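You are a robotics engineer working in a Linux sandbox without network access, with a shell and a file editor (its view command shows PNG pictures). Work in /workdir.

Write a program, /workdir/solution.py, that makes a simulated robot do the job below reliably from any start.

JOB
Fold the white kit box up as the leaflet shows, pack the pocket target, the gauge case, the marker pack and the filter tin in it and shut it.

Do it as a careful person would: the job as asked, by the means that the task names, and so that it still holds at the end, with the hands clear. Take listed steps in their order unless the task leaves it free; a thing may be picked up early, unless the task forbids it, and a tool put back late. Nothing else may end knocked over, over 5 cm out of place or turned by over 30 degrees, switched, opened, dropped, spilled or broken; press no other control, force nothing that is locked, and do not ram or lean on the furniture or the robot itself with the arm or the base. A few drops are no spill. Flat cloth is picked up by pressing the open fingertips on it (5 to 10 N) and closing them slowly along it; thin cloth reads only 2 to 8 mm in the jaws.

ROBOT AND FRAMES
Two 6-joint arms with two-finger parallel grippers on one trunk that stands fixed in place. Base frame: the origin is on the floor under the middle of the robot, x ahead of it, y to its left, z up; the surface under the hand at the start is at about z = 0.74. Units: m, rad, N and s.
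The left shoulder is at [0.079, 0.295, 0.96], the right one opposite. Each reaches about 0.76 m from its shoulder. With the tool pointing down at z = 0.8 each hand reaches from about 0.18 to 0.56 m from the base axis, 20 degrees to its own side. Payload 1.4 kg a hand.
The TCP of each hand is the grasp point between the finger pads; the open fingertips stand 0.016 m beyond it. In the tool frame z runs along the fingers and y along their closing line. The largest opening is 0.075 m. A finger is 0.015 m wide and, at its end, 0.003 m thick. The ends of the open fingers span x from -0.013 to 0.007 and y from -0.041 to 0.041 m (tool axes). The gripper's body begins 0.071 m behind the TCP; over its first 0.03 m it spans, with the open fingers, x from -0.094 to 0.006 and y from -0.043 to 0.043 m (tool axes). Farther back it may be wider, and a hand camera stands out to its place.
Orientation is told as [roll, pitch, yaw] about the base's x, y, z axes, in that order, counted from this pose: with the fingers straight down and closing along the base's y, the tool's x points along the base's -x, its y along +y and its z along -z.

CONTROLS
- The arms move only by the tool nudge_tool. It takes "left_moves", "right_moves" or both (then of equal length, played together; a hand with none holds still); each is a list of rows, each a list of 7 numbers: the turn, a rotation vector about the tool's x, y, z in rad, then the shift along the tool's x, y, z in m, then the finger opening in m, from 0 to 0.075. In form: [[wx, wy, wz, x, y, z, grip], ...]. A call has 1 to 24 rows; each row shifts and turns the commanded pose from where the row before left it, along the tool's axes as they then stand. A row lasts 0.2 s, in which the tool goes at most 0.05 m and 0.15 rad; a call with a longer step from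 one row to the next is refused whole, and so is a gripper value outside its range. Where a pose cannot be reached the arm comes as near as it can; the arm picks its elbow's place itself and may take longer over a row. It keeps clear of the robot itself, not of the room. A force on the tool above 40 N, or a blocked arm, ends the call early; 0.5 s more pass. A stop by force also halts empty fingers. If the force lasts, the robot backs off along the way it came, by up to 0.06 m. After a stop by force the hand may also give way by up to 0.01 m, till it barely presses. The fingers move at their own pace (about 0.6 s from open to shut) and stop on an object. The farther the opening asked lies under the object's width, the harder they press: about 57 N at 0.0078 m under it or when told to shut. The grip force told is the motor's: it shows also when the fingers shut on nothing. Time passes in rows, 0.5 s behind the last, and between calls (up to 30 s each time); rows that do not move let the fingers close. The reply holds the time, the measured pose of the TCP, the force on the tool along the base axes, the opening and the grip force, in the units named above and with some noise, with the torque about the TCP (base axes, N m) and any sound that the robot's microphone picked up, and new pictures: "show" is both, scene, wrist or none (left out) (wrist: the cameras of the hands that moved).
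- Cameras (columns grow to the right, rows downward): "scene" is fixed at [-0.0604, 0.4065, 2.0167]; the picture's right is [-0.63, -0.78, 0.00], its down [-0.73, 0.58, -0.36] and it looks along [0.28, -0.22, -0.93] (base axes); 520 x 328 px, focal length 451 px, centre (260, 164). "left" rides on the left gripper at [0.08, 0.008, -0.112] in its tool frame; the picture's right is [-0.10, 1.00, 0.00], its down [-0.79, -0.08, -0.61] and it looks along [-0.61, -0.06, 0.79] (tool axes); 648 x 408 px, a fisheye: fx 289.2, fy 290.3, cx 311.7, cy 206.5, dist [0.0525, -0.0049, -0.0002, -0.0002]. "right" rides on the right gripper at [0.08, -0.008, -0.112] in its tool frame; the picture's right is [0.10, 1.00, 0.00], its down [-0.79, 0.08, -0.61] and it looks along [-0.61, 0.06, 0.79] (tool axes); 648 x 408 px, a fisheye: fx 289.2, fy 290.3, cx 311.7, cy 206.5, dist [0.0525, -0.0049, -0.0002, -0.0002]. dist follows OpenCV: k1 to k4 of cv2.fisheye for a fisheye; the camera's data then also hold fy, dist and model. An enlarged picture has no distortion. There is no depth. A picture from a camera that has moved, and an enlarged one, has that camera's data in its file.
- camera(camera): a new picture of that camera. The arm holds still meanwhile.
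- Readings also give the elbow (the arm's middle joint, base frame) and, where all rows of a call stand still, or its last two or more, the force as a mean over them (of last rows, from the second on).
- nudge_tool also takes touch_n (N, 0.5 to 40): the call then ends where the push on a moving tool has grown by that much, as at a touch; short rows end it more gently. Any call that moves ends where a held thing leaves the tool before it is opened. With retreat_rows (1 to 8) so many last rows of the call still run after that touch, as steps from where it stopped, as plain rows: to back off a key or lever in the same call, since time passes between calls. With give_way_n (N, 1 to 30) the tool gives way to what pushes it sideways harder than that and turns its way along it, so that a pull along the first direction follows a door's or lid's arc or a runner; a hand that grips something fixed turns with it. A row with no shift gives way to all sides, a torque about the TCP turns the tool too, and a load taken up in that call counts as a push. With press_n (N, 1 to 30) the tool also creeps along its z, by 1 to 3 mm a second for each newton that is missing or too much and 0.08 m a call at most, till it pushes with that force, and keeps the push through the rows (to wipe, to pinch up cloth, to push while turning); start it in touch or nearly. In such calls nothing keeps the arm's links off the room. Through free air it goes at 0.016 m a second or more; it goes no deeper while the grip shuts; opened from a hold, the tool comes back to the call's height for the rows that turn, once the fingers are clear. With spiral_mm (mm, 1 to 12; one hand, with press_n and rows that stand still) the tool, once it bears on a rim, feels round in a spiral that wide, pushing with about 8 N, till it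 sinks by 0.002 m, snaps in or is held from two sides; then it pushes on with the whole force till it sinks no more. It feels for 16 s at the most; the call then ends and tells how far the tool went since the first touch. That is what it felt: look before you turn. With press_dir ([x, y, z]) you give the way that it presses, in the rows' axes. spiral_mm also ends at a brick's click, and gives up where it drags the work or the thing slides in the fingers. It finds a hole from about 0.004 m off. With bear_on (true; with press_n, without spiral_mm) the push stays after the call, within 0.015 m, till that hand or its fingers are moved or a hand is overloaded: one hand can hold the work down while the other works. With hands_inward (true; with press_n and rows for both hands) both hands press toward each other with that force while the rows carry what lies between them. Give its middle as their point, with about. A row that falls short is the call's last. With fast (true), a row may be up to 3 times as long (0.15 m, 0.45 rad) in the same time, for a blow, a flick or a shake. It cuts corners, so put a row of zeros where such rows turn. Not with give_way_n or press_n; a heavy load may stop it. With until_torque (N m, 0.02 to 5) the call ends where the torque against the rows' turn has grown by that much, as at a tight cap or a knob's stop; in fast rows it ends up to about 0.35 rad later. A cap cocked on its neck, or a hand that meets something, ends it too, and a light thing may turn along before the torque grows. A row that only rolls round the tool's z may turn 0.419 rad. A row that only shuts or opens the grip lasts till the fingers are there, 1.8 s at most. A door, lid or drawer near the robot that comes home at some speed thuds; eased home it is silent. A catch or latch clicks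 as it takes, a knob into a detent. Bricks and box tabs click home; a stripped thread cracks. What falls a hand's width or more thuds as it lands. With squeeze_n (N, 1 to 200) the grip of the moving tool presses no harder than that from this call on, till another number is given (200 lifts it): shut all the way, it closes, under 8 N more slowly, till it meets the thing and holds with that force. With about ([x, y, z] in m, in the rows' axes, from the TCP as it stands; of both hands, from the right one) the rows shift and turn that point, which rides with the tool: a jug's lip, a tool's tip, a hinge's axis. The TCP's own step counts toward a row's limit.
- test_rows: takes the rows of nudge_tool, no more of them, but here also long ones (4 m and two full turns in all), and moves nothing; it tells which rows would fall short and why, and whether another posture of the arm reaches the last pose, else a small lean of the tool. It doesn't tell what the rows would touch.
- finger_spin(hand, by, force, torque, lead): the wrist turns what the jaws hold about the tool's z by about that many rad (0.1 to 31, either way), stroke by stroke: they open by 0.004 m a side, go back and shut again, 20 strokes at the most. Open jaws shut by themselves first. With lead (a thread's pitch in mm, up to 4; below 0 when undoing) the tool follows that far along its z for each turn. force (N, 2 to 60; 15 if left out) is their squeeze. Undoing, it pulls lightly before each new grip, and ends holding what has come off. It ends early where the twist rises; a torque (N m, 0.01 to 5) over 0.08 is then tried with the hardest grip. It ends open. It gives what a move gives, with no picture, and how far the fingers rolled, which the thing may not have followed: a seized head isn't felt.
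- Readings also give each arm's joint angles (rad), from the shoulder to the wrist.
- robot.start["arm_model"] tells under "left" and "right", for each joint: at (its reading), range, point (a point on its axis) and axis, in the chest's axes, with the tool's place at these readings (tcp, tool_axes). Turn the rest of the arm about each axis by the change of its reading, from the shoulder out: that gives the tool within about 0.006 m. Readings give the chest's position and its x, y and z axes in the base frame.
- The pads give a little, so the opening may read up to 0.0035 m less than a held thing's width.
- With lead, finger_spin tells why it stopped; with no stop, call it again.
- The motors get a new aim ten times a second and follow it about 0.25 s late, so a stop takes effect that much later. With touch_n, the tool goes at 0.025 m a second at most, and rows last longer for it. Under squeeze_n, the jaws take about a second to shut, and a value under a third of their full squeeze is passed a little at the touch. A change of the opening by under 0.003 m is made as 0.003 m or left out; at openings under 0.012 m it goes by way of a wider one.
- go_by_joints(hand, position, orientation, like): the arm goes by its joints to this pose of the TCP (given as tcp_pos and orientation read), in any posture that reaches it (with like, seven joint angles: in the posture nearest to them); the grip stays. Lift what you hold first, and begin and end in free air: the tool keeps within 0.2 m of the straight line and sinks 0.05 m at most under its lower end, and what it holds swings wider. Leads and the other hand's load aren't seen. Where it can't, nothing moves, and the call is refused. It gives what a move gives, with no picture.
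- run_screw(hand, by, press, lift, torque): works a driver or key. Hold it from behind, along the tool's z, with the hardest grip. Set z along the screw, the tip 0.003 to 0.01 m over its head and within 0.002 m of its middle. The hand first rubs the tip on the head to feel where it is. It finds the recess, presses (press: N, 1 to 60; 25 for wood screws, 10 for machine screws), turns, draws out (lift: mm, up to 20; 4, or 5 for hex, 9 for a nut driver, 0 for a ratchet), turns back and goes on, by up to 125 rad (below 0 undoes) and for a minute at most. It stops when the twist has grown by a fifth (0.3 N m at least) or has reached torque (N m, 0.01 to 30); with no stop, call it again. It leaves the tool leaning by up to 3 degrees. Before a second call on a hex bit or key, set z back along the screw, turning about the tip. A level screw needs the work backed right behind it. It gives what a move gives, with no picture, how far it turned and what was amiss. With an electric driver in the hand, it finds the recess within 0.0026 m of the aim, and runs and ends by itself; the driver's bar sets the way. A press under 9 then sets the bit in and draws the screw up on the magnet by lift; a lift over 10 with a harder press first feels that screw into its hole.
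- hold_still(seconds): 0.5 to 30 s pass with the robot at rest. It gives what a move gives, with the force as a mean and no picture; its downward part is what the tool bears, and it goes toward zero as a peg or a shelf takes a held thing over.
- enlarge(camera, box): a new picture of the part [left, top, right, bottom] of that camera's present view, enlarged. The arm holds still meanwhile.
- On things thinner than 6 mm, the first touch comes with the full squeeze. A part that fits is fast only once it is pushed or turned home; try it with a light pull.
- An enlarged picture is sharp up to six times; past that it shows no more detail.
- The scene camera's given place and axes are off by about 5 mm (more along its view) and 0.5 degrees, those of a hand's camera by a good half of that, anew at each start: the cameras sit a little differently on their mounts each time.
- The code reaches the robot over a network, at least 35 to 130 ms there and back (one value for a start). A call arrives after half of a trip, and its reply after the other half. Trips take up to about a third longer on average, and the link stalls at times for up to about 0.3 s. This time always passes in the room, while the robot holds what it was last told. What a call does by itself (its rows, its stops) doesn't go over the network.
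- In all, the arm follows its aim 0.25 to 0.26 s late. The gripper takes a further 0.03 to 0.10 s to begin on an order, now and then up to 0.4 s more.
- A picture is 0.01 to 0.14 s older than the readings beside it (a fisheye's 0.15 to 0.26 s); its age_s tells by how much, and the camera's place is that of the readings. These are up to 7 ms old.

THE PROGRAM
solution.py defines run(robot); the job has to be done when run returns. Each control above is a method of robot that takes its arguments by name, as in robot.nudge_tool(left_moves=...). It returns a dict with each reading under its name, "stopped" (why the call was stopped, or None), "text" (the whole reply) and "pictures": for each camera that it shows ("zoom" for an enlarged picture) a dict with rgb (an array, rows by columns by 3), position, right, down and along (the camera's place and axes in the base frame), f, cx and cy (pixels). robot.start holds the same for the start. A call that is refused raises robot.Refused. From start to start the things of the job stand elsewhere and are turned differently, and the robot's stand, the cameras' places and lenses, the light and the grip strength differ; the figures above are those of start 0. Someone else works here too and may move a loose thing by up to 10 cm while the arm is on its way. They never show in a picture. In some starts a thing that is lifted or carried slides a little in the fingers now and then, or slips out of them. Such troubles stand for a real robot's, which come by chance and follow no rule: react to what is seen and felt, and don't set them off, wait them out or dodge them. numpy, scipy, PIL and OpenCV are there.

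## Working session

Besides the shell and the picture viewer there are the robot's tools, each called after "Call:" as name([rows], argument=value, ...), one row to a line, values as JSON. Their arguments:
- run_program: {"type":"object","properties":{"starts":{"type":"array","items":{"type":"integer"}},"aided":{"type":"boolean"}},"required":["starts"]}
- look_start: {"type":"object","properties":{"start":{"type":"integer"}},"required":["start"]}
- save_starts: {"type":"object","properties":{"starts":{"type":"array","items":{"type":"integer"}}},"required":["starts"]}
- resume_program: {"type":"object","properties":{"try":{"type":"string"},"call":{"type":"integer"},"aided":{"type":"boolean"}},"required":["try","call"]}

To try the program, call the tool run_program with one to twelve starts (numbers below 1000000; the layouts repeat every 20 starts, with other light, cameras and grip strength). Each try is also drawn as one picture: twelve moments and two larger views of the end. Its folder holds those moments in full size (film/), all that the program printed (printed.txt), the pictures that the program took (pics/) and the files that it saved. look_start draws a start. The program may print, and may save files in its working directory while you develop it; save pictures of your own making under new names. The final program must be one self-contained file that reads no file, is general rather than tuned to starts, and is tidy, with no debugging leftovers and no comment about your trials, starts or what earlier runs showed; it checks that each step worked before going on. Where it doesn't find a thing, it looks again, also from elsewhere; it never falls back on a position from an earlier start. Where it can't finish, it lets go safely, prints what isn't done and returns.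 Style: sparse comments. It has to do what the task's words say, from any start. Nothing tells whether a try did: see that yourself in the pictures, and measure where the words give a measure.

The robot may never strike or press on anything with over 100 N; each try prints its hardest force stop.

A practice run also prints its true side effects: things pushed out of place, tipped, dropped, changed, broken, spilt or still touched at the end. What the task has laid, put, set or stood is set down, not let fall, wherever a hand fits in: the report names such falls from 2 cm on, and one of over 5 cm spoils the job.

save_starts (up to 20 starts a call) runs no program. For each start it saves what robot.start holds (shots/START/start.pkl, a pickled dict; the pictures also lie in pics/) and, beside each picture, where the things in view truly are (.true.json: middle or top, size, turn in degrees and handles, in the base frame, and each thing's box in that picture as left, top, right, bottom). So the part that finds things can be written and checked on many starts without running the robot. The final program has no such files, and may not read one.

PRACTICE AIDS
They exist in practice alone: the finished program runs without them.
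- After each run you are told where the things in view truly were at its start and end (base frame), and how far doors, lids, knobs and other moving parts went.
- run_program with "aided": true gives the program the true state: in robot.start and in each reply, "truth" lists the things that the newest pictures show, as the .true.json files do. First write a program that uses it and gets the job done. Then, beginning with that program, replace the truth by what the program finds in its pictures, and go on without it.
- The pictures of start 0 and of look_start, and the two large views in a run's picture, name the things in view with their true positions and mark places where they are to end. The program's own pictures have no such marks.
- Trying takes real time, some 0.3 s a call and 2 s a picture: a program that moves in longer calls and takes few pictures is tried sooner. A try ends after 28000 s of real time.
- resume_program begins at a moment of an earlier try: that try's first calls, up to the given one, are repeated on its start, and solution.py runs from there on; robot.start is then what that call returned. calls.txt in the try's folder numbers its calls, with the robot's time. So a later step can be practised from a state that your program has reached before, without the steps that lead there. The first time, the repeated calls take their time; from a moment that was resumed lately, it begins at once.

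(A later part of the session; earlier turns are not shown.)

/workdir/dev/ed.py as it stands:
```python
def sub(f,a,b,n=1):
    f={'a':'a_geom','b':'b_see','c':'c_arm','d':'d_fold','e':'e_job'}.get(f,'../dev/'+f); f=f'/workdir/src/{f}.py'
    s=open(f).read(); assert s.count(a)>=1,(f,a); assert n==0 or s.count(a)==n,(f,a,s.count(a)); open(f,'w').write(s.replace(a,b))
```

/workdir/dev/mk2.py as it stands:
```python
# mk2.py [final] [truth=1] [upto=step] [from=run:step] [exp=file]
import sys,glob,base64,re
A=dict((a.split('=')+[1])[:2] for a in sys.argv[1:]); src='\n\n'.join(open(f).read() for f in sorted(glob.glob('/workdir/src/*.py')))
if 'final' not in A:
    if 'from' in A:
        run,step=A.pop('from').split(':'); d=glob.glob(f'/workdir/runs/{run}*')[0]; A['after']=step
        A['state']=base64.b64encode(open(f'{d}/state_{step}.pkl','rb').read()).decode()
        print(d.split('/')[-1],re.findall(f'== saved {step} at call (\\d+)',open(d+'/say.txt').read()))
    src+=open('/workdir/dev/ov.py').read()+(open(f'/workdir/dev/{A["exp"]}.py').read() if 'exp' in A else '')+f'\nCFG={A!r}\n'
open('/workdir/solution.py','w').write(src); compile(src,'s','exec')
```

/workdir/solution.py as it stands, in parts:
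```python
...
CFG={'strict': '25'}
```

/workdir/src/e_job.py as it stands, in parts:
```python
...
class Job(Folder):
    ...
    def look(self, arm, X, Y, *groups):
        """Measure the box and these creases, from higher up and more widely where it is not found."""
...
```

```bash
cd /workdir/dev; cat > /tmp/e1.py <<'E'
from ed import sub
sub('e',"'a side does not stand', 20,","'a side does not stand', 28,")
sub('e',"'a wing does not stand', 16,","'a wing does not stand', 24,")
sub('e',"'the flap does not stand', 16,","'the flap does not stand', 24,")
sub('e',"""        box = self.look(self.right, 0, 0, 'back lid')
        if box['back'] + box['lid'] > 172:""","""        box = self.look(self.right, 0, 0, 'back lid', 'flap')
        if box['back'] + box['lid'] > 172:""")
sub('ov',"""            if mv and 'show' not in k and s.rng.random()<pr""","""            if CFG.get('only'): pr=float(CFG['chaos'])*bool(re.search(CFG['only'].replace(',','|'),w))*(getattr(s,'nch',0)<int(CFG.get('nch',1)))
            if mv and 'show' not in k and s.rng.random()<pr""")
sub('ov',"""                n=s.rng.integers(1,len(k[mv[0].name+'_moves'])+1);""","""                s.nch=getattr(s,'nch',0)+1; n=s.rng.integers(1,len(k[mv[0].name+'_moves'])+1);""")
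E
PYTHONPATH=. python3 /tmp/e1.py; grep -c "lower_lid\|tuck_flap" ../runs/117_start170/say.txt; grep "lower_lid\|tuck_flap" ../runs/117_start170/say.txt | cut -c1-220; python3 mk2.py strict=25 chaos=0.12 only=lower_lid,tuck_flap
```

```text
28
  454 lower_lid.press R[-0 -8 3] e[-0 -5 -1] F[-0 -0 -7] w[-2 0 -1] o0.0/43   
  455 lower_lid.swing   
  456 lower_lid.swing L[-0 276 111] e[-0 -0 -2] F[-1 1 1] w[0 0 0] o0.0/42   
  457 lid.lower_lid L[-3 249 87] e[-3 -1 -3] F[-0 1 2] w[-0 1 0] o0.0/43   
  458 lid.lower_lid L[-0 24 167] e[-0 1 -2] F[0 -1 -0] w[0 1 0] o0.0/42 lid=28 back=90  
  459 lid.lower_lid R[-2 -149 84] e[-2 1 -1] F[-0 -0 -0] w[0 0 0] o0.0/42 BOX[394 62 -1] marke[348 36 752 -92 0] filte[448 33 752 -92 0]  
  460 lower_lid.swing   
  461 lower_lid.swing R[-1 -152 85] e[-1 -2 -1] F[0 0 -0] w[-0 0 -0] o0.0/42   
  462 lid.lower_lid L[-0 -18 90] e[-0 -2 -0] F[0 -0 -2] w[-1 0 -0] o0.0/42 lid=69  
  463 lid.tuck_flap R[2 -121 85] e[2 -1 -1] F[-0 -0 -0] w[0 -0 -0] o0.0/42   
  464 lid.tuck_flap L[-1 -18 89] e[-1 -2 -1] F[0 -0 -1] w[-1 0 -0] o0.0/42 R[1 -99 77] e[1 -5 -5] F[-0 1 1] w[-1 0 -1] o0.0/42 flap=63  
  465 lid.tuck_flap L[-1 -18 90] e[-1 -2 -1] F[0 -1 -2] w[-1 0 -0] o0.0/42 R[1 -89 71] e[2 -9 -10] F[-1 3 2] w[-2 0 -1] o0.0/42 flap=81  
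  466 lid.tuck_flap L[-1 -18 92] e[-1 -2 2] F[1 -3 -3] w[-0 0 -0] o0.0/42 R[1 -77 70] e[3 -9 -12] F[-1 4 3] w[-2 0 -1] o0.0/42 flap=99  
  467 lid.tuck_flap L[-1 -18 90] e[-1 -2 1] F[-0 -2 -2] w[-1 0 0] o0.0/42 R[-3 -63 76] e[0 -1 -8] F[-1 3 4] w[-1 0 -0] o0.0/42 flap=123  
  468 lid.tuck_flap L[-1 -18 90] e[-1 -3 1] F[-0 -2 -2] w[-1 0 0] o0.0/43 R[-3 -62 80] e[-3 6 -3] F[-0 2 3] w[1 0 1] o0.0/42 flap=125  
  469 lid.tuck_flap L[-1 -18 90] e[-1 -3 1] F[-0 -2 -2] w[-1 0 0] o0.0/42 R[-4 -65 78] e[-6 11 -1] F[-0 1 3] w[1 0 1] o0.0/42 flap=120  
  470 lid.tuck_flap L[-1 -18 90] e[-1 -3 1] F[-0 -2 -2] w[-1 0 0] o0.0/42 R[-3 -68 78] e[-8 13 1] F[0 1 2] w[2 1 2] o0.0/42 flap=115  
  471 lid.tuck_flap L[-1 -18 90] e[-1 -3 1] F[-0 -2 -2] w[-1 0 0] o0.0/43 R[0 -70 78] e[-7 13 4] F[1 2 0] w[2 1 2] o0.0/43 flap=111  
  472 lid.tuck_flap L[-2 -20 80] e[-2 -2 -1] F[-1 -1 -1] w[-0 0 0] o0.0/42 R[2 -72 67] e[-6 14 6] F[1 2 0] w[3 0 2] o0.0/42 flap=104 lid=79  
  473 lid.tuck_flap L[-4 -21 81] e[-4 -2 -2] F[-0 -1 0] w[-0 1 -0] o0.0/42 R[2 -72 65] e[-4 15 7] F[0 2 0] w[3 -0 2] o0.0/43   
  474 lid.tuck_flap L[-4 -21 81] e[-4 -2 -3] F[-1 -0 1] w[-0 1 -0] o0.0/42 R[3 -72 66] e[-1 16 9] F[1 2 -1] w[3 -1 2] o0.0/42   
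  475 lid.tuck_flap L[-5 -22 75] e[-5 -2 -3] F[-0 -1 -0] w[-0 1 -0] o0.0/42 R[2 -73 57] e[0 18 11] F[0 2 -0] w[3 -1 2] o0.0/42 flap=102 lid=82  
  476 lid.tuck_flap L[-5 -22 75] e[-5 -1 -3] F[-0 -1 -0] w[-0 1 -0] o0.0/43 R[2 -73 57] e[2 19 14] F[0 2 -0] w[3 -1 2] o0.0/43   
  477 lid.tuck_flap L[-6 -22 75] e[-6 -1 -4] F[-0 -1 -0] w[-0 1 -0] o0.0/42 R[2 -74 54] e[3 19 13] F[-0 1 -0] w[4 -2 2] o0.0/42 flap=99  
  478 lid.tuck_flap L[-7 -23 64] e[-7 -0 -6] F[0 -1 -4] w[-0 2 -0] o0.0/43 R[2 -78 53] e[5 19 13] F[-0 1 -0] w[4 -2 2] o0.0/42 flap=93 lid=87  
  479 lid.tuck_flap R[-2 -125 74] e[-2 -0 -1] F[0 0 -1] w[-0 0 0] o0.0/43 flap=90  
  480 lid.tuck_flap L[-8 -20 48] e[-8 4 -10] F[-1 1 -1] w[1 2 0] o0.0/42 lid=95 flap=85  
  481 lid.tuck_flap L[-8 -19 47] e[-8 4 -6] F[1 -0 -7] w[1 2 0] o0.0/42   
```

Call:
run_program(starts=[121,122,123,125,128,129,130,133,138,139], aided=true)

```text
start 121: the program ran to its end; ended at 1300 s after 519 calls; force stops 1, the hardest at 40 N; side effects: none; picture: runs/118_start121/film.png
truly, at the start (base frame, m): white kit box middle [0.402, 0.318, 0.741], turned 177.0 degrees; pocket target middle [0.343, -0.084, 0.752], turned -90.0 degrees; white kit box inside top [0.402, 0.316, 0.743], turned 177.0 degrees; gauge case middle [0.343, -0.16, 0.754], turned -90.0 degrees; marker pack middle [0.447, -0.084, 0.753], turned -90.0 degrees; filter tin middle [0.447, -0.16, 0.753], turned -90.0 degrees; white kit box right back ear middle [0.281, 0.214, 0.741], turned to 0.0 degrees (shut 90.0, open 0.0); white kit box right side middle [0.287, 0.324, 0.741], turned to 0.0 degrees (shut 90.0, open 0.0); white kit box back wall middle [0.396, 0.207, 0.741], turned to -0.0 degrees (shut 90.0, open 0.0); white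 kit box right lid wing middle [0.285, 0.104, 0.741], turned to 0.0 degrees (shut 90.0, open 0.0); white kit box lid middle [0.391, 0.102, 0.741], turned to 0.0 degrees (shut 90.0, open 0.0); white kit box right front ear middle [0.293, 0.436, 0.741], turned to -0.0 degrees (shut 90.0, open 0.0); white kit box left back ear middle [0.512, 0.202, 0.741], turned to 0.0 degrees (shut 90.0, open 0.0); white kit box front wall middle [0.408, 0.429, 0.741], turned to -0.0 degrees (shut 90.0, open 0.0); white kit box left side middle [0.518, 0.312, 0.741], turned to 0.0 degrees (shut 90.0, open 0.0); white kit box left lid wing middle [0.496, 0.093, 0.741], turned to 0.0 degrees (shut 90.0, open 0.0)
truly, at the end (base frame, m): white kit box middle [0.387, 0.058, 0.741], turned 0.0 degrees; pocket target middle [0.343, 0.095, 0.751], turned -90.0 degrees; white kit box inside top [0.387, 0.06, 0.743], turned 0.0 degrees; gauge case middle [0.424, 0.097, 0.753], turned -90.0 degrees; marker pack middle [0.342, 0.031, 0.752], turned -91.0 degrees; filter tin middle [0.437, 0.03, 0.752], turned -90.0 degrees; kit goods tray middle [0.395, -0.122, 0.746], turned -90.0 degrees; white kit box wall top middle [0.388, -0.025, 0.79], turned to 83.2 degrees (shut 90.0, open 0.0); white kit box front wall middle [0.388, -0.028, 0.766], turned to 89.4 degrees (shut 90.0, open 0.0); white kit box inner wall middle [0.388, -0.021, 0.767], turned to 95.8 degrees (shut 90.0, open 0.0); white kit box lid flap middle [0.388, -0.017, 0.763], turned to 85.1 degrees (shut 90.0, open 0.0); white kit box left side middle [0.296, 0.058, 0.766], turned to 89.6 degrees (shut 90.0, open 0.0); white kit box left lid wing middle [0.302, 0.063, 0.768], turned to 94.0 degrees (shut 90.0, open 0.0); white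 kit box lid middle [0.387, 0.065, 0.786], turned to 94.6 degrees (shut 90.0, open 0.0); white kit box right lid wing middle [0.472, 0.063, 0.768], turned to 96.8 degrees (shut 90.0, open 0.0); white kit box right side middle [0.479, 0.059, 0.766], turned to 89.9 degrees (shut 90.0, open 0.0)
truly, parts that move: white kit box right back ear turns from 90 (shut) to 0 (open) degrees: 0 at the start, -48.7 to 154.9 on the way, 90 at the end; white kit box right side turns from 90 (shut) to 0 (open) degrees: 0 at the start, 0 to 154.8 on the way, 89.9 at the end; white kit box back wall turns from 90 (shut) to 0 (open) degrees: -0 at the start, -1.3 to 89.3 on the way, 42.6 at the end; white kit box right lid wing turns from 90 (shut) to 0 (open) degrees: 0 at the start, 0 to 172 on the way, 96.8 at the end; white kit box lid turns from 90 (shut) to 0 (open) degrees: 0 at the start, -0.3 to 94.8 on the way, 94.6 at the end; white kit box right front ear turns from 90 (shut) to 0 (open) degrees: -0 at the start, -48.3 to 155.4 on the way, 89.6 at the end; white kit box left back ear turns from 90 (shut) to 0 (open) degrees: 0 at the start, -76.2 to 155.3 on the way, 90 at the end; white kit box front wall turns from 90 (shut) to 0 (open) degrees: -0 at the start, -0.1 to 90.7 on the way, 89.4 at the end

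start 122: the program ran to its end; ended at 1448 s after 583 calls; force stops 1, the hardest at 40 N; side effects: none; picture: runs/118_start122/film.png
truly, at the start (base frame, m): white kit box middle [0.518, 0.29, 0.741], turned -166.0 degrees; pocket target middle [0.443, -0.134, 0.752], turned -90.0 degrees; white kit box inside top [0.518, 0.288, 0.743], turned -166.0 degrees; gauge case middle [0.443, -0.21, 0.754], turned -90.0 degrees; marker pack middle [0.547, -0.134, 0.753], turned -90.0 degrees; filter tin middle [0.547, -0.21, 0.753], turned -90.0 degrees; white kit box right side middle [0.406, 0.262, 0.741], turned to 0.0 degrees (shut 90.0, open 0.0); white kit box right back ear middle [0.432, 0.155, 0.741], turned to 0.0 degrees (shut 90.0, open 0.0); white kit box right front ear middle [0.379, 0.371, 0.741], turned to -0.0 degrees (shut 90.0, open 0.0); white kit box back wall middle [0.544, 0.182, 0.741], turned to -0.0 degrees (shut 90.0, open 0.0); white kit box right lid wing middle [0.468, 0.052, 0.741], turned to 0.0 degrees (shut 90.0, open 0.0); white kit box front wall middle [0.491, 0.397, 0.741], turned to -0.0 degrees (shut 90.0, open 0.0); white kit box lid middle [0.57, 0.08, 0.741], turned to 0.0 degrees (shut 90.0, open 0.0); white kit box wall top middle [0.485, 0.424, 0.741], turned to -0.0 degrees (shut 90.0, open 0.0); white kit box inner wall middle [0.478, 0.45, 0.741], turned to -0.0 degrees (shut 90.0, open 0.0); white kit box left side middle [0.63, 0.318, 0.741], turned to 0.0 degrees (shut 90.0, open 0.0)
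truly, at the end (base frame, m): white kit box middle [0.395, 0.05, 0.741], turned 1.0 degrees; pocket target middle [0.35, 0.086, 0.751], turned 87.0 degrees; white kit box inside top [0.395, 0.052, 0.743], turned 1.0 degrees; gauge case middle [0.438, 0.088, 0.753], turned -89.0 degrees; white kit box wall top middle [0.397, -0.033, 0.79], turned to 84.7 degrees (shut 90.0, open 0.0); white kit box front wall middle [0.397, -0.036, 0.766], turned to 89.4 degrees (shut 90.0, open 0.0); white kit box inner wall middle [0.397, -0.029, 0.767], turned to 94.4 degrees (shut 90.0, open 0.0); kit goods tray middle [0.495, -0.172, 0.746], turned -90.0 degrees; white kit box lid flap middle [0.397, -0.025, 0.763], turned to 85.0 degrees (shut 90.0, open 0.0); white kit box left side middle [0.304, 0.049, 0.766], turned to 89.9 degrees (shut 90.0, open 0.0); white kit box left lid wing middle [0.31, 0.054, 0.768], turned to 94.3 degrees (shut 90.0, open 0.0); white kit box lid middle [0.395, 0.057, 0.786], turned to 94.7 degrees (shut 90.0, open 0.0); white kit box right lid wing middle [0.481, 0.056, 0.768], turned to 95.2 degrees (shut 90.0, open 0.0); white kit box right side middle [0.487, 0.052, 0.766], turned to 89.7 degrees (shut 90.0, open 0.0); white kit box left back ear middle [0.33, 0.133, 0.766], turned to 89.4 degrees (shut 90.0, open 0.0); white kit box back wall middle [0.394, 0.138, 0.766], turned to 87.5 degrees (shut 90.0, open 0.0)
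truly, parts that move: white kit box right side turns from 90 (shut) to 0 (open) degrees: 0 at the start, 0 to 158 on the way, 89.7 at the end; white kit box right back ear turns from 90 (shut) to 0 (open) degrees: 0 at the start, -59 to 155.2 on the way, 90 at the end; white kit box right front ear turns from 90 (shut) to 0 (open) degrees: -0 at the start, -58.7 to 154.8 on the way, 89.6 at the end; white kit box back wall turns from 90 (shut) to 0 (open) degrees: -0 at the start, -1 to 90.5 on the way, 87.5 at the end; white kit box right lid wing turns from 90 (shut) to 0 (open) degrees: 0 at the start, 0 to 172 on the way, 95.2 at the end; white kit box front wall turns from 90 (shut) to 0 (open) degrees: -0 at the start, -0.2 to 90.6 on the way, 89.4 at the end; white kit box lid turns from 90 (shut) to 0 (open) degrees: 0 at the start, -1.4 to 94.8 on the way, 94.7 at the end; white kit box wall top turns from 90 (shut) to 0 (open) degrees: -0 at the start, -0 to 88.3 on the way, 84.7 at the end

start 123: the program ran to its end; ended at 1370 s after 571 calls; force stops 0; side effects: none; picture: runs/118_start123/film.png
truly, at the start (base frame, m): white kit box middle [0.465, 0.198, 0.741], turned -179.0 degrees; pocket target middle [0.392, -0.186, 0.752], turned -89.0 degrees; white kit box inside top [0.465, 0.196, 0.743], turned -179.0 degrees; gauge case middle [0.393, -0.262, 0.754], turned -89.0 degrees; marker pack middle [0.496, -0.185, 0.753], turned -89.0 degrees; filter tin middle [0.497, -0.261, 0.753], turned -89.0 degrees; white kit box right back ear middle [0.351, 0.086, 0.741], turned to 0.0 degrees (shut 90.0, open 0.0); white kit box right lid wing middle [0.362, -0.023, 0.741], turned to 0.0 degrees (shut 90.0, open 0.0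); white kit box right side middle [0.349, 0.196, 0.741], turned to 0.0 degrees (shut 90.0, open 0.0); white kit box back wall middle [0.466, 0.087, 0.741], turned to -0.0 degrees (shut 90.0, open 0.0); white kit box lid middle [0.468, -0.018, 0.741], turned to 0.0 degrees (shut 90.0, open 0.0); white kit box right front ear middle [0.348, 0.309, 0.741], turned to -0.0 degrees (shut 90.0, open 0.0); white kit box lid flap middle [0.469, -0.119, 0.741], turned to 0.0 degrees (shut 90.0, open 0.0); kit goods tray middle [0.445, -0.223, 0.746], turned -89.0 degrees; white kit box front wall middle [0.463, 0.309, 0.741], turned to -0.0 degrees (shut 90.0, open 0.0); white kit box left back ear middle [0.582, 0.089, 0.741], turned to 0.0 degrees (shut 90.0, open 0.0)
truly, at the end (base frame, m): white kit box middle [0.392, 0.065, 0.741], turned 1.0 degrees; pocket target middle [0.349, 0.1, 0.751], turned -89.0 degrees; white kit box inside top [0.392, 0.067, 0.743], turned 1.0 degrees; kit goods tray middle [0.445, -0.223, 0.746], turned -89.0 degrees; white kit box wall top middle [0.393, -0.018, 0.79], turned to 82.3 degrees (shut 90.0, open 0.0); white kit box front wall middle [0.393, -0.021, 0.766], turned to 89.5 degrees (shut 90.0, open 0.0); white kit box inner wall middle [0.393, -0.014, 0.767], turned to 96.8 degrees (shut 90.0, open 0.0); white kit box lid flap middle [0.393, -0.01, 0.763], turned to 85.0 degrees (shut 90.0, open 0.0); white kit box left side middle [0.3, 0.064, 0.766], turned to 89.6 degrees (shut 90.0, open 0.0); white kit box left lid wing middle [0.306, 0.069, 0.767], turned to 93.2 degrees (shut 90.0, open 0.0); white kit box lid middle [0.392, 0.073, 0.786], turned to 94.8 degrees (shut 90.0, open 0.0); white kit box right lid wing middle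 [0.477, 0.071, 0.767], turned to 94.0 degrees (shut 90.0, open 0.0); white kit box right side middle [0.483, 0.067, 0.766], turned to 89.7 degrees (shut 90.0, open 0.0); white kit box left back ear middle [0.326, 0.148, 0.766], turned to 89.6 degrees (shut 90.0, open 0.0)
truly, parts that move: white kit box right back ear turns from 90 (shut) to 0 (open) degrees: 0 at the start, -45.6 to 155.2 on the way, 90 at the end; white kit box right lid wing turns from 90 (shut) to 0 (open) degrees: 0 at the start, 0 to 171 on the way, 94 at the end; white kit box right side turns from 90 (shut) to 0 (open) degrees: 0 at the start, 0 to 153.8 on the way, 89.7 at the end; white kit box back wall turns from 90 (shut) to 0 (open) degrees: -0 at the start, -0.6 to 90.5 on the way, 49.1 at the end; white kit box lid turns from 90 (shut) to 0 (open) degrees: 0 at the start, -0.1 to 94.8 on the way, 94.8 at the end; white kit box right front ear turns from 90 (shut) to 0 (open) degrees: -0 at the start, -45.3 to 155.2 on the way, 89.6 at the end; white kit box lid flap turns from 90 (shut) to 0 (open) degrees: 0 at the start, -0.1 to 128 on the way, 85 at the end; white kit box front wall turns from 90 (shut) to 0 (open) degrees: -0 at the start, -0.1 to 90.6 on the way, 89.5 at the end

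start 125: the program ran to its end; ended at 1329 s after 548 calls; force stops 2, the hardest at 40 N; side effects: none; picture: runs/118_start125/film.png
truly, at the start (base frame, m): white kit box middle [0.513, 0.272, 0.741], turned 165.0 degrees; pocket target middle [0.393, -0.134, 0.752], turned -90.0 degrees; white kit box inside top [0.513, 0.271, 0.743], turned 165.0 degrees; gauge case middle [0.393, -0.21, 0.754], turned -90.0 degrees; marker pack middle [0.497, -0.134, 0.753], turned -90.0 degrees; filter tin middle [0.497, -0.21, 0.753], turned -90.0 degrees; white kit box right lid wing middle [0.354, 0.088, 0.741], turned to 0.0 degrees (shut 90.0, open 0.0); white kit box right back ear middle [0.373, 0.196, 0.741], turned to 0.0 degrees (shut 90.0, open 0.0); white kit box lid middle [0.457, 0.064, 0.741], turned to 0.0 degrees (shut 90.0, open 0.0); white kit box back wall middle [0.484, 0.165, 0.741], turned to -0.0 degrees (shut 90.0, open 0.0); white kit box lid flap middle [0.43, -0.034, 0.741], turned to 0.0 degrees (shut 90.0, open 0.0); white kit box right side middle [0.402, 0.303, 0.741], turned to 0.0 degrees (shut 90.0, open 0.0); white kit box left lid wing middle [0.558, 0.033, 0.741], turned to 0.0 degrees (shut 90.0, open 0.0); white kit box left back ear middle [0.596, 0.136, 0.741], turned to 0.0 degrees (shut 90.0, open 0.0); white kit box right front ear middle [0.431, 0.411, 0.741], turned to -0.0 degrees (shut 90.0, open 0.0); kit goods tray middle [0.445, -0.172, 0.746], turned -90.0 degrees
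truly, at the end (base frame, m): white kit box middle [0.396, 0.07, 0.741], turned 1.0 degrees; pocket target middle [0.354, 0.103, 0.751], turned -89.0 degrees; white kit box inside top [0.395, 0.072, 0.743], turned 1.0 degrees; marker pack middle [0.351, 0.038, 0.752], turned -89.0 degrees; kit goods tray middle [0.445, -0.172, 0.746], turned -90.0 degrees; white kit box wall top middle [0.397, -0.014, 0.79], turned to 82.1 degrees (shut 90.0, open 0.0); white kit box front wall middle [0.398, -0.017, 0.766], turned to 89.5 degrees (shut 90.0, open 0.0); white kit box inner wall middle [0.397, -0.01, 0.767], turned to 96.9 degrees (shut 90.0, open 0.0); white kit box lid flap middle [0.397, -0.005, 0.763], turned to 85.0 degrees (shut 90.0, open 0.0); white kit box left side middle [0.304, 0.068, 0.766], turned to 89.6 degrees (shut 90.0, open 0.0); white kit box left lid wing middle [0.31, 0.073, 0.767], turned to 93.4 degrees (shut 90.0, open 0.0); white kit box lid middle [0.395, 0.077, 0.786], turned to 94.8 degrees (shut 90.0, open 0.0); white kit box right lid wing middle [0.481, 0.077, 0.768], turned to 95.0 degrees (shut 90.0, open 0.0); white kit box right side middle [0.487, 0.072, 0.766], turned to 90.0 degrees (shut 90.0, open 0.0); white kit box left back ear middle [0.329, 0.152, 0.766], turned to 89.7 degrees (shut 90.0, open 0.0)
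truly, parts that move: white kit box right lid wing turns from 90 (shut) to 0 (open) degrees: 0 at the start, 0 to 171.5 on the way, 95 at the end; white kit box right back ear turns from 90 (shut) to 0 (open) degrees: 0 at the start, -48.3 to 154.9 on the way, 89.5 at the end; white kit box lid turns from 90 (shut) to 0 (open) degrees: 0 at the start, -1.6 to 94.8 on the way, 94.8 at the end; white kit box back wall turns from 90 (shut) to 0 (open) degrees: -0 at the start, -1.1 to 88.5 on the way, 38.6 at the end; white kit box lid flap turns from 90 (shut) to 0 (open) degrees: 0 at the start, -0.1 to 128 on the way, 85 at the end; white kit box right side turns from 90 (shut) to 0 (open) degrees: 0 at the start, 0 to 154.7 on the way, 90 at the end; white kit box left lid wing turns from 90 (shut) to 0 (open) degrees: 0 at the start, 0 to 167.4 on the way, 93.4 at the end; white kit box left back ear turns from 90 (shut) to 0 (open) degrees: 0 at the start, -21.8 to 153.7 on the way, 89.7 at the end

start 128: the program ran to its end; ended at 1315 s after 557 calls; force stops 3, the hardest at 40 N; side effects: none; picture: runs/118_start128/film.png
truly, at the start (base frame, m): white kit box middle [0.4, 0.28, 0.741], turned -165.0 degrees; pocket target middle [0.343, -0.134, 0.752], turned -90.0 degrees; white kit box inside top [0.4, 0.278, 0.743], turned -165.0 degrees; gauge case middle [0.343, -0.21, 0.754], turned -90.0 degrees; marker pack middle [0.447, -0.134, 0.753], turned -90.0 degrees; filter tin middle [0.447, -0.21, 0.753], turned -90.0 degrees; white kit box right back ear middle [0.316, 0.144, 0.741], turned to 0.0 degrees (shut 90.0, open 0.0); white kit box back wall middle [0.428, 0.173, 0.741], turned to -0.0 degrees (shut 90.0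, open 0.0); white kit box right side middle [0.288, 0.25, 0.741], turned to 0.0 degrees (shut 90.0, open 0.0); white kit box right lid wing middle [0.354, 0.041, 0.741], turned to 0.0 degrees (shut 90.0, open 0.0); white kit box lid middle [0.455, 0.071, 0.741], turned to 0.0 degrees (shut 90.0, open 0.0); white kit box left back ear middle [0.54, 0.203, 0.741], turned to 0.0 degrees (shut 90.0, open 0.0); white kit box left lid wing middle [0.558, 0.095, 0.741], turned to 0.0 degrees (shut 90.0, open 0.0); white kit box left side middle [0.512, 0.309, 0.741], turned to 0.0 degrees (shut 90.0, open 0.0); white kit box right front ear middle [0.259, 0.359, 0.741], turned to -0.0 degrees (shut 90.0, open 0.0); white kit box lid flap middle [0.481, -0.027, 0.741], turned to 0.0 degrees (shut 90.0, open 0.0)
truly, at the end (base frame, m): white kit box middle [0.402, 0.066, 0.741], turned -1.0 degrees; pocket target middle [0.358, 0.105, 0.751], turned -93.0 degrees; white kit box inside top [0.402, 0.068, 0.743], turned -1.0 degrees; gauge case middle [0.439, 0.104, 0.753], turned -92.0 degrees; marker pack middle [0.352, 0.039, 0.752], turned -92.0 degrees; filter tin middle [0.448, 0.037, 0.752], turned -92.0 degrees; kit goods tray middle [0.395, -0.172, 0.746], turned -90.0 degrees; white kit box wall top middle [0.401, -0.017, 0.79], turned to 85.1 degrees (shut 90.0, open 0.0); white kit box front wall middle [0.4, -0.021, 0.766], turned to 89.4 degrees (shut 90.0, open 0.0); white kit box inner wall middle [0.401, -0.014, 0.766], turned to 94.0 degrees (shut 90.0, open 0.0); white kit box lid flap middle [0.401, -0.009, 0.769], turned to 86.8 degrees (shut 90.0, open 0.0); white kit box left side middle [0.311, 0.068, 0.766], turned to 90.9 degrees (shut 90.0, open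 0.0); white kit box left lid wing middle [0.316, 0.072, 0.77], turned to 91.6 degrees (shut 90.0, open 0.0); white kit box lid middle [0.402, 0.073, 0.789], turned to 92.9 degrees (shut 90.0, open 0.0); white kit box right lid wing middle [0.489, 0.068, 0.77], turned to 91.3 degrees (shut 90.0, open 0.0); white kit box right side middle [0.494, 0.064, 0.766], turned to 90.2 degrees (shut 90.0, open 0.0)
truly, parts that move: white kit box right back ear turns from 90 (shut) to 0 (open) degrees: 0 at the start, -34 to 155.1 on the way, 89.2 at the end; white kit box back wall turns from 90 (shut) to 0 (open) degrees: -0 at the start, -0.6 to 90.3 on the way, 90.3 at the end; white kit box right side turns from 90 (shut) to 0 (open) degrees: 0 at the start, 0 to 149.7 on the way, 90.2 at the end; white kit box right lid wing turns from 90 (shut) to 0 (open) degrees: 0 at the start, 0 to 166.7 on the way, 91.3 at the end; white kit box lid turns from 90 (shut) to 0 (open) degrees: 0 at the start, -0.5 to 94.8 on the way, 92.9 at the end; white kit box left back ear turns from 90 (shut) to 0 (open) degrees: 0 at the start, -76.3 to 154.5 on the way, 89.5 at the end; white kit box left lid wing turns from 90 (shut) to 0 (open) degrees: 0 at the start, 0 to 167.6 on the way, 91.6 at the end; white kit box left side turns from 90 (shut) to 0 (open) degrees: 0 at the start, 0 to 162.7 on the way, 90.9 at the end

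start 129: the program ran to its end; ended at 1396 s after 576 calls; force stops 0; side effects: none; picture: runs/118_start129/film.png
truly, at the start (base frame, m): white kit box middle [0.413, 0.218, 0.741], turned -171.0 degrees; pocket target middle [0.343, -0.184, 0.752], turned -90.0 degrees; white kit box inside top [0.413, 0.216, 0.743], turned -171.0 degrees; gauge case middle [0.343, -0.26, 0.754], turned -90.0 degrees; marker pack middle [0.447, -0.184, 0.753], turned -90.0 degrees; filter tin middle [0.447, -0.26, 0.753], turned -90.0 degrees; white kit box right back ear middle [0.317, 0.09, 0.741], turned to 0.0 degrees (shut 90.0, open 0.0); white kit box right side middle [0.299, 0.199, 0.741], turned to 0.0 degrees (shut 90.0, open 0.0); white kit box back wall middle [0.431, 0.109, 0.741], turned to -0.0 degrees (shut 90.0, open 0.0); white kit box right lid wing middle [0.345, -0.016, 0.741], turned to 0.0 degrees (shut 90.0, open 0.0); white kit box right front ear middle [0.281, 0.31, 0.741], turned to -0.0 degrees (shut 90.0, open 0.0); white kit box lid middle [0.449, 0.005, 0.741], turned to 0.0 degrees (shut 90.0, open 0.0); white kit box front wall middle [0.395, 0.327, 0.741], turned to -0.0 degrees (shut 90.0, open 0.0); white kit box wall top middle [0.391, 0.354, 0.741], turned to -0.0 degrees (shut 90.0, open 0.0); white kit box left back ear middle [0.545, 0.128, 0.741], turned to 0.0 degrees (shut 90.0, open 0.0); white kit box left side middle [0.527, 0.237, 0.741], turned to 0.0 degrees (shut 90.0, open 0.0)
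truly, at the end (base frame, m): white kit box middle [0.41, 0.052, 0.741], turned -2.0 degrees; pocket target middle [0.368, 0.088, 0.751], turned -93.0 degrees; white kit box inside top [0.41, 0.054, 0.743], turned -2.0 degrees; gauge case middle [0.45, 0.088, 0.753], turned -92.0 degrees; marker pack middle [0.36, 0.027, 0.752], turned -92.0 degrees; kit goods tray middle [0.395, -0.222, 0.746], turned -90.0 degrees; white kit box wall top middle [0.407, -0.031, 0.79], turned to 82.0 degrees (shut 90.0, open 0.0); white kit box front wall middle [0.407, -0.035, 0.766], turned to 89.5 degrees (shut 90.0, open 0.0); white kit box inner wall middle [0.407, -0.027, 0.767], turned to 97.1 degrees (shut 90.0, open 0.0); white kit box lid flap middle [0.407, -0.023, 0.765], turned to 85.4 degrees (shut 90.0, open 0.0); white kit box left side middle [0.319, 0.056, 0.766], turned to 91.6 degrees (shut 90.0, open 0.0); white kit box left lid wing middle [0.324, 0.06, 0.768], turned to 93.3 degrees (shut 90.0, open 0.0); white kit box lid middle [0.41, 0.059, 0.787], turned to 94.3 degrees (shut 90.0, open 0.0); white kit box right lid wing middle [0.495, 0.053, 0.768], turned to 94.9 degrees (shut 90.0, open 0.0); white kit box right side middle [0.501, 0.049, 0.766], turned to 90.3 degrees (shut 90.0, open 0.0); white kit box left back ear middle [0.349, 0.138, 0.765], turned to 89.6 degrees (shut 90.0, open 0.0)
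truly, parts that move: white kit box right back ear turns from 90 (shut) to 0 (open) degrees: 0 at the start, -78.8 to 155.1 on the way, 89.3 at the end; white kit box right side turns from 90 (shut) to 0 (open) degrees: 0 at the start, 0 to 162.9 on the way, 90.3 at the end; white kit box back wall turns from 90 (shut) to 0 (open) degrees: -0 at the start, -0.7 to 90.5 on the way, 87.5 at the end; white kit box right lid wing turns from 90 (shut) to 0 (open) degrees: 0 at the start, 0 to 172 on the way, 94.9 at the end; white kit box right front ear turns from 90 (shut) to 0 (open) degrees: -0 at the start, -78.6 to 155.7 on the way, 89.6 at the end; white kit box lid turns from 90 (shut) to 0 (open) degrees: 0 at the start, -0.2 to 94.8 on the way, 94.3 at the end; white kit box front wall turns from 90 (shut) to 0 (open) degrees: -0 at the start, -0.4 to 90.6 on the way, 89.5 at the end; white kit box wall top turns from 90 (shut) to 0 (open) degrees: -0 at the start, -0 to 83.7 on the way, 82 at the end

start 130: the program ran to its end; ended at 1373 s after 574 calls; force stops 0; side effects: none; picture: runs/118_start130/film.png
truly, at the start (base frame, m): white kit box middle [0.439, 0.117, 0.741], turned 170.0 degrees; pocket target middle [0.393, -0.284, 0.752], turned -90.0 degrees; white kit box inside top [0.439, 0.115, 0.743], turned 170.0 degrees; gauge case middle [0.393, -0.36, 0.754], turned -90.0 degrees; marker pack middle [0.497, -0.284, 0.753], turned -90.0 degrees; filter tin middle [0.497, -0.36, 0.753], turned -90.0 degrees; white kit box right back ear middle [0.306, 0.029, 0.741], turned to 0.0 degrees (shut 90.0, open 0.0); white kit box right side middle [0.325, 0.137, 0.741], turned to 0.0 degrees (shut 90.0, open 0.0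); white kit box right lid wing middle [0.296, -0.08, 0.741], turned to 0.0 degrees (shut 90.0, open 0.0); white kit box back wall middle [0.419, 0.008, 0.741], turned to -0.0 degrees (shut 90.0, open 0.0); white kit box lid middle [0.401, -0.096, 0.741], turned to 0.0 degrees (shut 90.0, open 0.0); white kit box right front ear middle [0.346, 0.248, 0.741], turned to -0.0 degrees (shut 90.0, open 0.0); white kit box lid flap middle [0.383, -0.196, 0.741], turned to 0.0 degrees (shut 90.0, open 0.0); white kit box left back ear middle [0.533, -0.012, 0.741], turned to 0.0 degrees (shut 90.0, open 0.0); white kit box front wall middle [0.459, 0.226, 0.741], turned to -0.0 degrees (shut 90.0, open 0.0); white kit box left lid wing middle [0.504, -0.118, 0.741], turned to 0.0 degrees (shut 90.0, open 0.0)
truly, at the end (base frame, m): white kit box middle [0.394, 0.07, 0.741], turned 0.0 degrees; white kit box inside top [0.394, 0.071, 0.743], turned 0.0 degrees; kit goods tray middle [0.445, -0.322, 0.746], turned -90.0 degrees; white kit box wall top middle [0.394, -0.014, 0.79], turned to 79.5 degrees (shut 90.0, open 0.0); white kit box front wall middle [0.394, -0.017, 0.766], turned to 89.5 degrees (shut 90.0, open 0.0); white kit box inner wall middle [0.394, -0.01, 0.767], turned to 99.5 degrees (shut 90.0, open 0.0); white kit box lid flap middle [0.394, -0.006, 0.763], turned to 84.9 degrees (shut 90.0, open 0.0); white kit box left side middle [0.303, 0.07, 0.766], turned to 89.6 degrees (shut 90.0, open 0.0); white kit box left lid wing middle [0.307, 0.075, 0.767], turned to 88.8 degrees (shut 90.0, open 0.0); white kit box lid middle [0.394, 0.077, 0.786], turned to 94.8 degrees (shut 90.0, open 0.0); white kit box right side middle [0.485, 0.069, 0.766],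 turned to 90.9 degrees (shut 90.0, open 0.0); white kit box right lid wing middle [0.481, 0.074, 0.767], turned to 91.8 degrees (shut 90.0, open 0.0); white kit box left back ear middle [0.33, 0.153, 0.766], turned to 89.7 degrees (shut 90.0, open 0.0)
truly, parts that move: white kit box right back ear turns from 90 (shut) to 0 (open) degrees: 0 at the start, -78.8 to 155.3 on the way, 90 at the end; white kit box right side turns from 90 (shut) to 0 (open) degrees: 0 at the start, 0 to 163 on the way, 90.9 at the end; white kit box right lid wing turns from 90 (shut) to 0 (open) degrees: 0 at the start, 0 to 163.8 on the way, 91.8 at the end; white kit box back wall turns from 90 (shut) to 0 (open) degrees: -0 at the start, -0.9 to 90.5 on the way, 90.5 at the end; white kit box lid turns from 90 (shut) to 0 (open) degrees: 0 at the start, -0.3 to 94.8 on the way, 94.8 at the end; white kit box right front ear turns from 90 (shut) to 0 (open) degrees: -0 at the start, -78.7 to 155.1 on the way, 89.6 at the end; white kit box lid flap turns from 90 (shut) to 0 (open) degrees: 0 at the start, -0.1 to 128.2 on the way, 84.9 at the end; white kit box left back ear turns from 90 (shut) to 0 (open) degrees: 0 at the start, -78.8 to 153.1 on the way, 89.7 at the end

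start 133: the program ran to its end; ended at 1185 s after 487 calls; force stops 0; side effects: none; picture: runs/118_start133/film.png
truly, at the start (base frame, m): white kit box middle [0.402, 0.173, 0.741], turned 176.0 degrees; pocket target middle [0.343, -0.234, 0.752], turned -90.0 degrees; white kit box inside top [0.402, 0.171, 0.743], turned 176.0 degrees; gauge case middle [0.343, -0.31, 0.754], turned -90.0 degrees; marker pack middle [0.447, -0.234, 0.753], turned -90.0 degrees; filter tin middle [0.447, -0.31, 0.753], turned -90.0 degrees; white kit box right back ear middle [0.278, 0.072, 0.741], turned to 0.0 degrees (shut 90.0, open 0.0); white kit box lid flap middle [0.377, -0.144, 0.741], turned to 0.0 degrees (shut 90.0, open 0.0); white kit box right lid wing middle [0.28, -0.038, 0.741], turned to 0.0 degrees (shut 90.0, open 0.0); kit goods tray middle [0.395, -0.272, 0.746], turned -90.0 degrees; white kit box back wall middle [0.393, 0.062, 0.741], turned to -0.0 degrees (shut 90.0, open 0.0); white kit box right side middle [0.287, 0.182, 0.741], turned to 0.0 degrees (shut 90.0, open 0.0); white kit box lid middle [0.385, -0.043, 0.741], turned to 0.0 degrees (shut 90.0, open 0.0); white kit box left lid wing middle [0.49, -0.054, 0.741], turned to 0.0 degrees (shut 90.0, open 0.0); white kit box left back ear middle [0.509, 0.054, 0.741], turned to 0.0 degrees (shut 90.0, open 0.0); white kit box right front ear middle [0.296, 0.294, 0.741], turned to -0.0 degrees (shut 90.0, open 0.0)
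truly, at the end (base frame, m): white kit box middle [0.382, 0.055, 0.741], turned 4.0 degrees; white kit box inside top [0.382, 0.057, 0.743], turned 4.0 degrees; kit goods tray middle [0.395, -0.272, 0.746], turned -90.0 degrees; white kit box wall top middle [0.388, -0.028, 0.79], turned to 82.8 degrees (shut 90.0, open 0.0); white kit box front wall middle [0.389, -0.031, 0.766], turned to 89.4 degrees (shut 90.0, open 0.0); white kit box inner wall middle [0.388, -0.024, 0.767], turned to 96.2 degrees (shut 90.0, open 0.0); white kit box lid flap middle [0.388, -0.02, 0.763], turned to 85.0 degrees (shut 90.0, open 0.0); white kit box left side middle [0.291, 0.049, 0.766], turned to 89.6 degrees (shut 90.0, open 0.0); white kit box left lid wing middle [0.295, 0.054, 0.767], turned to 90.3 degrees (shut 90.0, open 0.0); white kit box lid middle [0.382, 0.062, 0.786], turned to 94.7 degrees (shut 90.0, open 0.0); white kit box right lid wing middle [0.469, 0.066, 0.767], turned to 91.4 degrees (shut 90.0, open 0.0); white kit box right side middle [0.474, 0.062, 0.766], turned to 89.6 degrees (shut 90.0, open 0.0); white kit box left back ear middle [0.312, 0.134, 0.766], turned to 89.7 degrees (shut 90.0, open 0.0); white kit box back wall middle [0.376, 0.143, 0.766], turned to 87.6 degrees (shut 90.0, open 0.0)
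truly, parts that move: white kit box right back ear turns from 90 (shut) to 0 (open) degrees: 0 at the start, -13.3 to 155.2 on the way, 90 at the end; white kit box lid flap turns from 90 (shut) to 0 (open) degrees: 0 at the start, -0.1 to 128.1 on the way, 85 at the end; white kit box right lid wing turns from 90 (shut) to 0 (open) degrees: 0 at the start, 0 to 168.1 on the way, 91.4 at the end; white kit box back wall turns from 90 (shut) to 0 (open) degrees: -0 at the start, -0.8 to 90.5 on the way, 87.6 at the end; white kit box right side turns from 90 (shut) to 0 (open) degrees: 0 at the start, 0 to 142.4 on the way, 89.6 at the end; white kit box lid turns from 90 (shut) to 0 (open) degrees: 0 at the start, -0.6 to 94.8 on the way, 94.7 at the end; white kit box left lid wing turns from 90 (shut) to 0 (open) degrees: 0 at the start, 0 to 162.4 on the way, 90.3 at the end; white kit box left back ear turns from 90 (shut) to 0 (open) degrees: 0 at the start, -75 to 155.1 on the way, 89.7 at the end

start 138: the program ran to its end; ended at 1262 s after 519 calls; force stops 1, the hardest at 43 N; side effects: none; picture: runs/118_start138/film.png
truly, at the start (base frame, m): white kit box middle [0.349, 0.226, 0.741], turned 177.0 degrees; pocket target middle [0.293, -0.184, 0.752], turned -90.0 degrees; white kit box inside top [0.349, 0.225, 0.743], turned 177.0 degrees; gauge case middle [0.293, -0.26, 0.754], turned -90.0 degrees; marker pack middle [0.397, -0.184, 0.753], turned -90.0 degrees; filter tin middle [0.397, -0.26, 0.753], turned -90.0 degrees; kit goods tray middle [0.345, -0.222, 0.746], turned -90.0 degrees; white kit box right lid wing middle [0.232, 0.013, 0.741], turned to 0.0 degrees (shut 90.0, open 0.0); white kit box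 lid middle [0.338, 0.01, 0.741], turned to 0.0 degrees (shut 90.0, open 0.0); white kit box right back ear middle [0.228, 0.122, 0.741], turned to 0.0 degrees (shut 90.0, open 0.0); white kit box lid flap middle [0.332, -0.091, 0.741], turned to 0.0 degrees (shut 90.0, open 0.0); white kit box back wall middle [0.343, 0.116, 0.741], turned to -0.0 degrees (shut 90.0, open 0.0); white kit box left lid wing middle [0.443, 0.002, 0.741], turned to 0.0 degrees (shut 90.0, open 0.0); white kit box right side middle [0.233, 0.232, 0.741], turned to 0.0 degrees (shut 90.0, open 0.0); white kit box left back ear middle [0.458, 0.11, 0.741], turned to 0.0 degrees (shut 90.0, open 0.0); white kit box left side middle [0.464, 0.22, 0.741], turned to 0.0 degrees (shut 90.0, open 0.0)
truly, at the end (base frame, m): white kit box middle [0.381, 0.078, 0.741], turned 0.0 degrees; pocket target middle [0.34, 0.113, 0.751], turned -90.0 degrees; white kit box inside top [0.381, 0.079, 0.743], turned 0.0 degrees; kit goods tray middle [0.345, -0.222, 0.746], turned -90.0 degrees; white kit box wall top middle [0.381, -0.006, 0.79], turned to 80.6 degrees (shut 90.0, open 0.0); white kit box front wall middle [0.381, -0.009, 0.766], turned to 89.5 degrees (shut 90.0, open 0.0); white kit box inner wall middle [0.381, -0.002, 0.767], turned to 98.5 degrees (shut 90.0, open 0.0); white kit box lid flap middle [0.381, 0.003, 0.763], turned to 85.0 degrees (shut 90.0, open 0.0); white kit box left side middle [0.289, 0.077, 0.766], turned to 89.6 degrees (shut 90.0, open 0.0); white kit box left lid wing middle [0.294, 0.082, 0.767], turned to 91.7 degrees (shut 90.0, open 0.0); white kit box lid middle [0.381, 0.085, 0.786], turned to 94.8 degrees (shut 90.0, open 0.0); white kit box right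 lid wing middle [0.466, 0.083, 0.768], turned to 96.6 degrees (shut 90.0, open 0.0); white kit box right side middle [0.472, 0.078, 0.766], turned to 89.7 degrees (shut 90.0, open 0.0); white kit box left back ear middle [0.315, 0.161, 0.766], turned to 89.7 degrees (shut 90.0, open 0.0); white kit box back wall middle [0.38, 0.165, 0.766], turned to 87.6 degrees (shut 90.0, open 0.0)
truly, parts that move: white kit box right lid wing turns from 90 (shut) to 0 (open) degrees: 0 at the start, 0 to 172 on the way, 96.6 at the end; white kit box lid turns from 90 (shut) to 0 (open) degrees: 0 at the start, -0.4 to 94.8 on the way, 94.8 at the end; white kit box right back ear turns from 90 (shut) to 0 (open) degrees: 0 at the start, -29.1 to 155.2 on the way, 90 at the end; white kit box lid flap turns from 90 (shut) to 0 (open) degrees: 0 at the start, -0.1 to 126.6 on the way, 85 at the end; white kit box back wall turns from 90 (shut) to 0 (open) degrees: -0 at the start, -0.5 to 90.5 on the way, 87.6 at the end; white kit box left lid wing turns from 90 (shut) to 0 (open) degrees: 0 at the start, 0 to 166.3 on the way, 91.7 at the end; white kit box right side turns from 90 (shut) to 0 (open) degrees: 0 at the start, 0 to 148.5 on the way, 89.7 at the end; white kit box left back ear turns from 90 (shut) to 0 (open) degrees: 0 at the start, -77.7 to 155 on the way, 89.7 at the end

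start 139: the program ran to its end; ended at 1578 s after 683 calls; force stops 2, the hardest at 40 N; side effects: none; picture: runs/118_start139/film.png
truly, at the start (base frame, m): white kit box middle [0.409, 0.13, 0.741], turned 169.0 degrees; pocket target middle [0.293, -0.284, 0.752], turned -90.0 degrees; white kit box inside top [0.409, 0.128, 0.743], turned 169.0 degrees; gauge case middle [0.293, -0.36, 0.754], turned -90.0 degrees; marker pack middle [0.397, -0.284, 0.753], turned -90.0 degrees; filter tin middle [0.397, -0.36, 0.753], turned -90.0 degrees; white kit box right back ear middle [0.276, 0.043, 0.741], turned to 0.0 degrees (shut 90.0, open 0.0); kit goods tray middle [0.345, -0.322, 0.746], turned -90.0 degrees; white kit box right lid wing middle [0.265, -0.066, 0.741], turned to 0.0 degrees (shut 90.0, open 0.0); white kit box lid flap middle [0.351, -0.182, 0.741], turned to 0.0 degrees (shut 90.0, open 0.0); white kit box back wall middle [0.389, 0.021, 0.741], turned to -0.0 degrees (shut 90.0, open 0.0); white kit box right side middle [0.296, 0.151, 0.741], turned to 0.0 degrees (shut 90.0, open 0.0); white kit box lid middle [0.37, -0.083, 0.741], turned to 0.0 degrees (shut 90.0, open 0.0); white kit box left back ear middle [0.503, 0.0, 0.741], turned to 0.0 degrees (shut 90.0, open 0.0); white kit box right front ear middle [0.316, 0.262, 0.741], turned to -0.0 degrees (shut 90.0, open 0.0); white kit box left lid wing middle [0.473, -0.105, 0.741], turned to 0.0 degrees (shut 90.0, open 0.0)
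truly, at the end (base frame, m): white kit box middle [0.39, 0.067, 0.741], turned 3.0 degrees; pocket target middle [0.345, 0.101, 0.751], turned -87.0 degrees; white kit box inside top [0.39, 0.068, 0.743], turned 3.0 degrees; kit goods tray middle [0.345, -0.322, 0.746], turned -90.0 degrees; white kit box wall top middle [0.394, -0.017, 0.79], turned to 81.9 degrees (shut 90.0, open 0.0); white kit box front wall middle [0.394, -0.02, 0.766], turned to 89.5 degrees (shut 90.0, open 0.0); white kit box inner wall middle [0.394, -0.013, 0.767], turned to 97.2 degrees (shut 90.0, open 0.0); white kit box lid flap middle [0.393, -0.008, 0.763], turned to 85.0 degrees (shut 90.0, open 0.0); white kit box left side middle [0.299, 0.063, 0.766], turned to 89.6 degrees (shut 90.0, open 0.0); white kit box left lid wing middle [0.304, 0.068, 0.767], turned to 92.3 degrees (shut 90.0, open 0.0); white kit box lid middle [0.39, 0.074, 0.786], turned to 94.7 degrees (shut 90.0, open 0.0); white kit box right lid wing middle [0.475, 0.075, 0.768], turned to 95.6 degrees (shut 90.0, open 0.0); white kit box right side middle [0.482, 0.071, 0.766], turned to 90.1 degrees (shut 90.0, open 0.0); white kit box left back ear middle [0.322, 0.147, 0.766], turned to 89.7 degrees (shut 90.0, open 0.0); kit box leaflet middle [0.669, -0.055, 0.873], turned -94.0 degrees; white kit box back wall middle [0.386, 0.154, 0.766], turned to 87.6 degrees (shut 90.0, open 0.0)
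truly, parts that move: white kit box right back ear turns from 90 (shut) to 0 (open) degrees: 0 at the start, -78.8 to 155.4 on the way, 90 at the end; white kit box right lid wing turns from 90 (shut) to 0 (open) degrees: 0 at the start, 0 to 172 on the way, 95.6 at the end; white kit box lid flap turns from 90 (shut) to 0 (open) degrees: 0 at the start, -0.1 to 127.8 on the way, 85 at the end; white kit box back wall turns from 90 (shut) to 0 (open) degrees: -0 at the start, -1 to 90.5 on the way, 87.6 at the end; white kit box right side turns from 90 (shut) to 0 (open) degrees: 0 at the start, 0 to 163 on the way, 90.1 at the end; white kit box lid turns from 90 (shut) to 0 (open) degrees: 0 at the start, -0.9 to 94.8 on the way, 94.7 at the end; white kit box left back ear turns from 90 (shut) to 0 (open) degrees: 0 at the start, -20.8 to 153.9 on the way, 89.7 at the end; white kit box right front ear turns from 90 (shut) to 0 (open) degrees: -0 at the start, -78.8 to 155.5 on the way, 89.6 at the end
```

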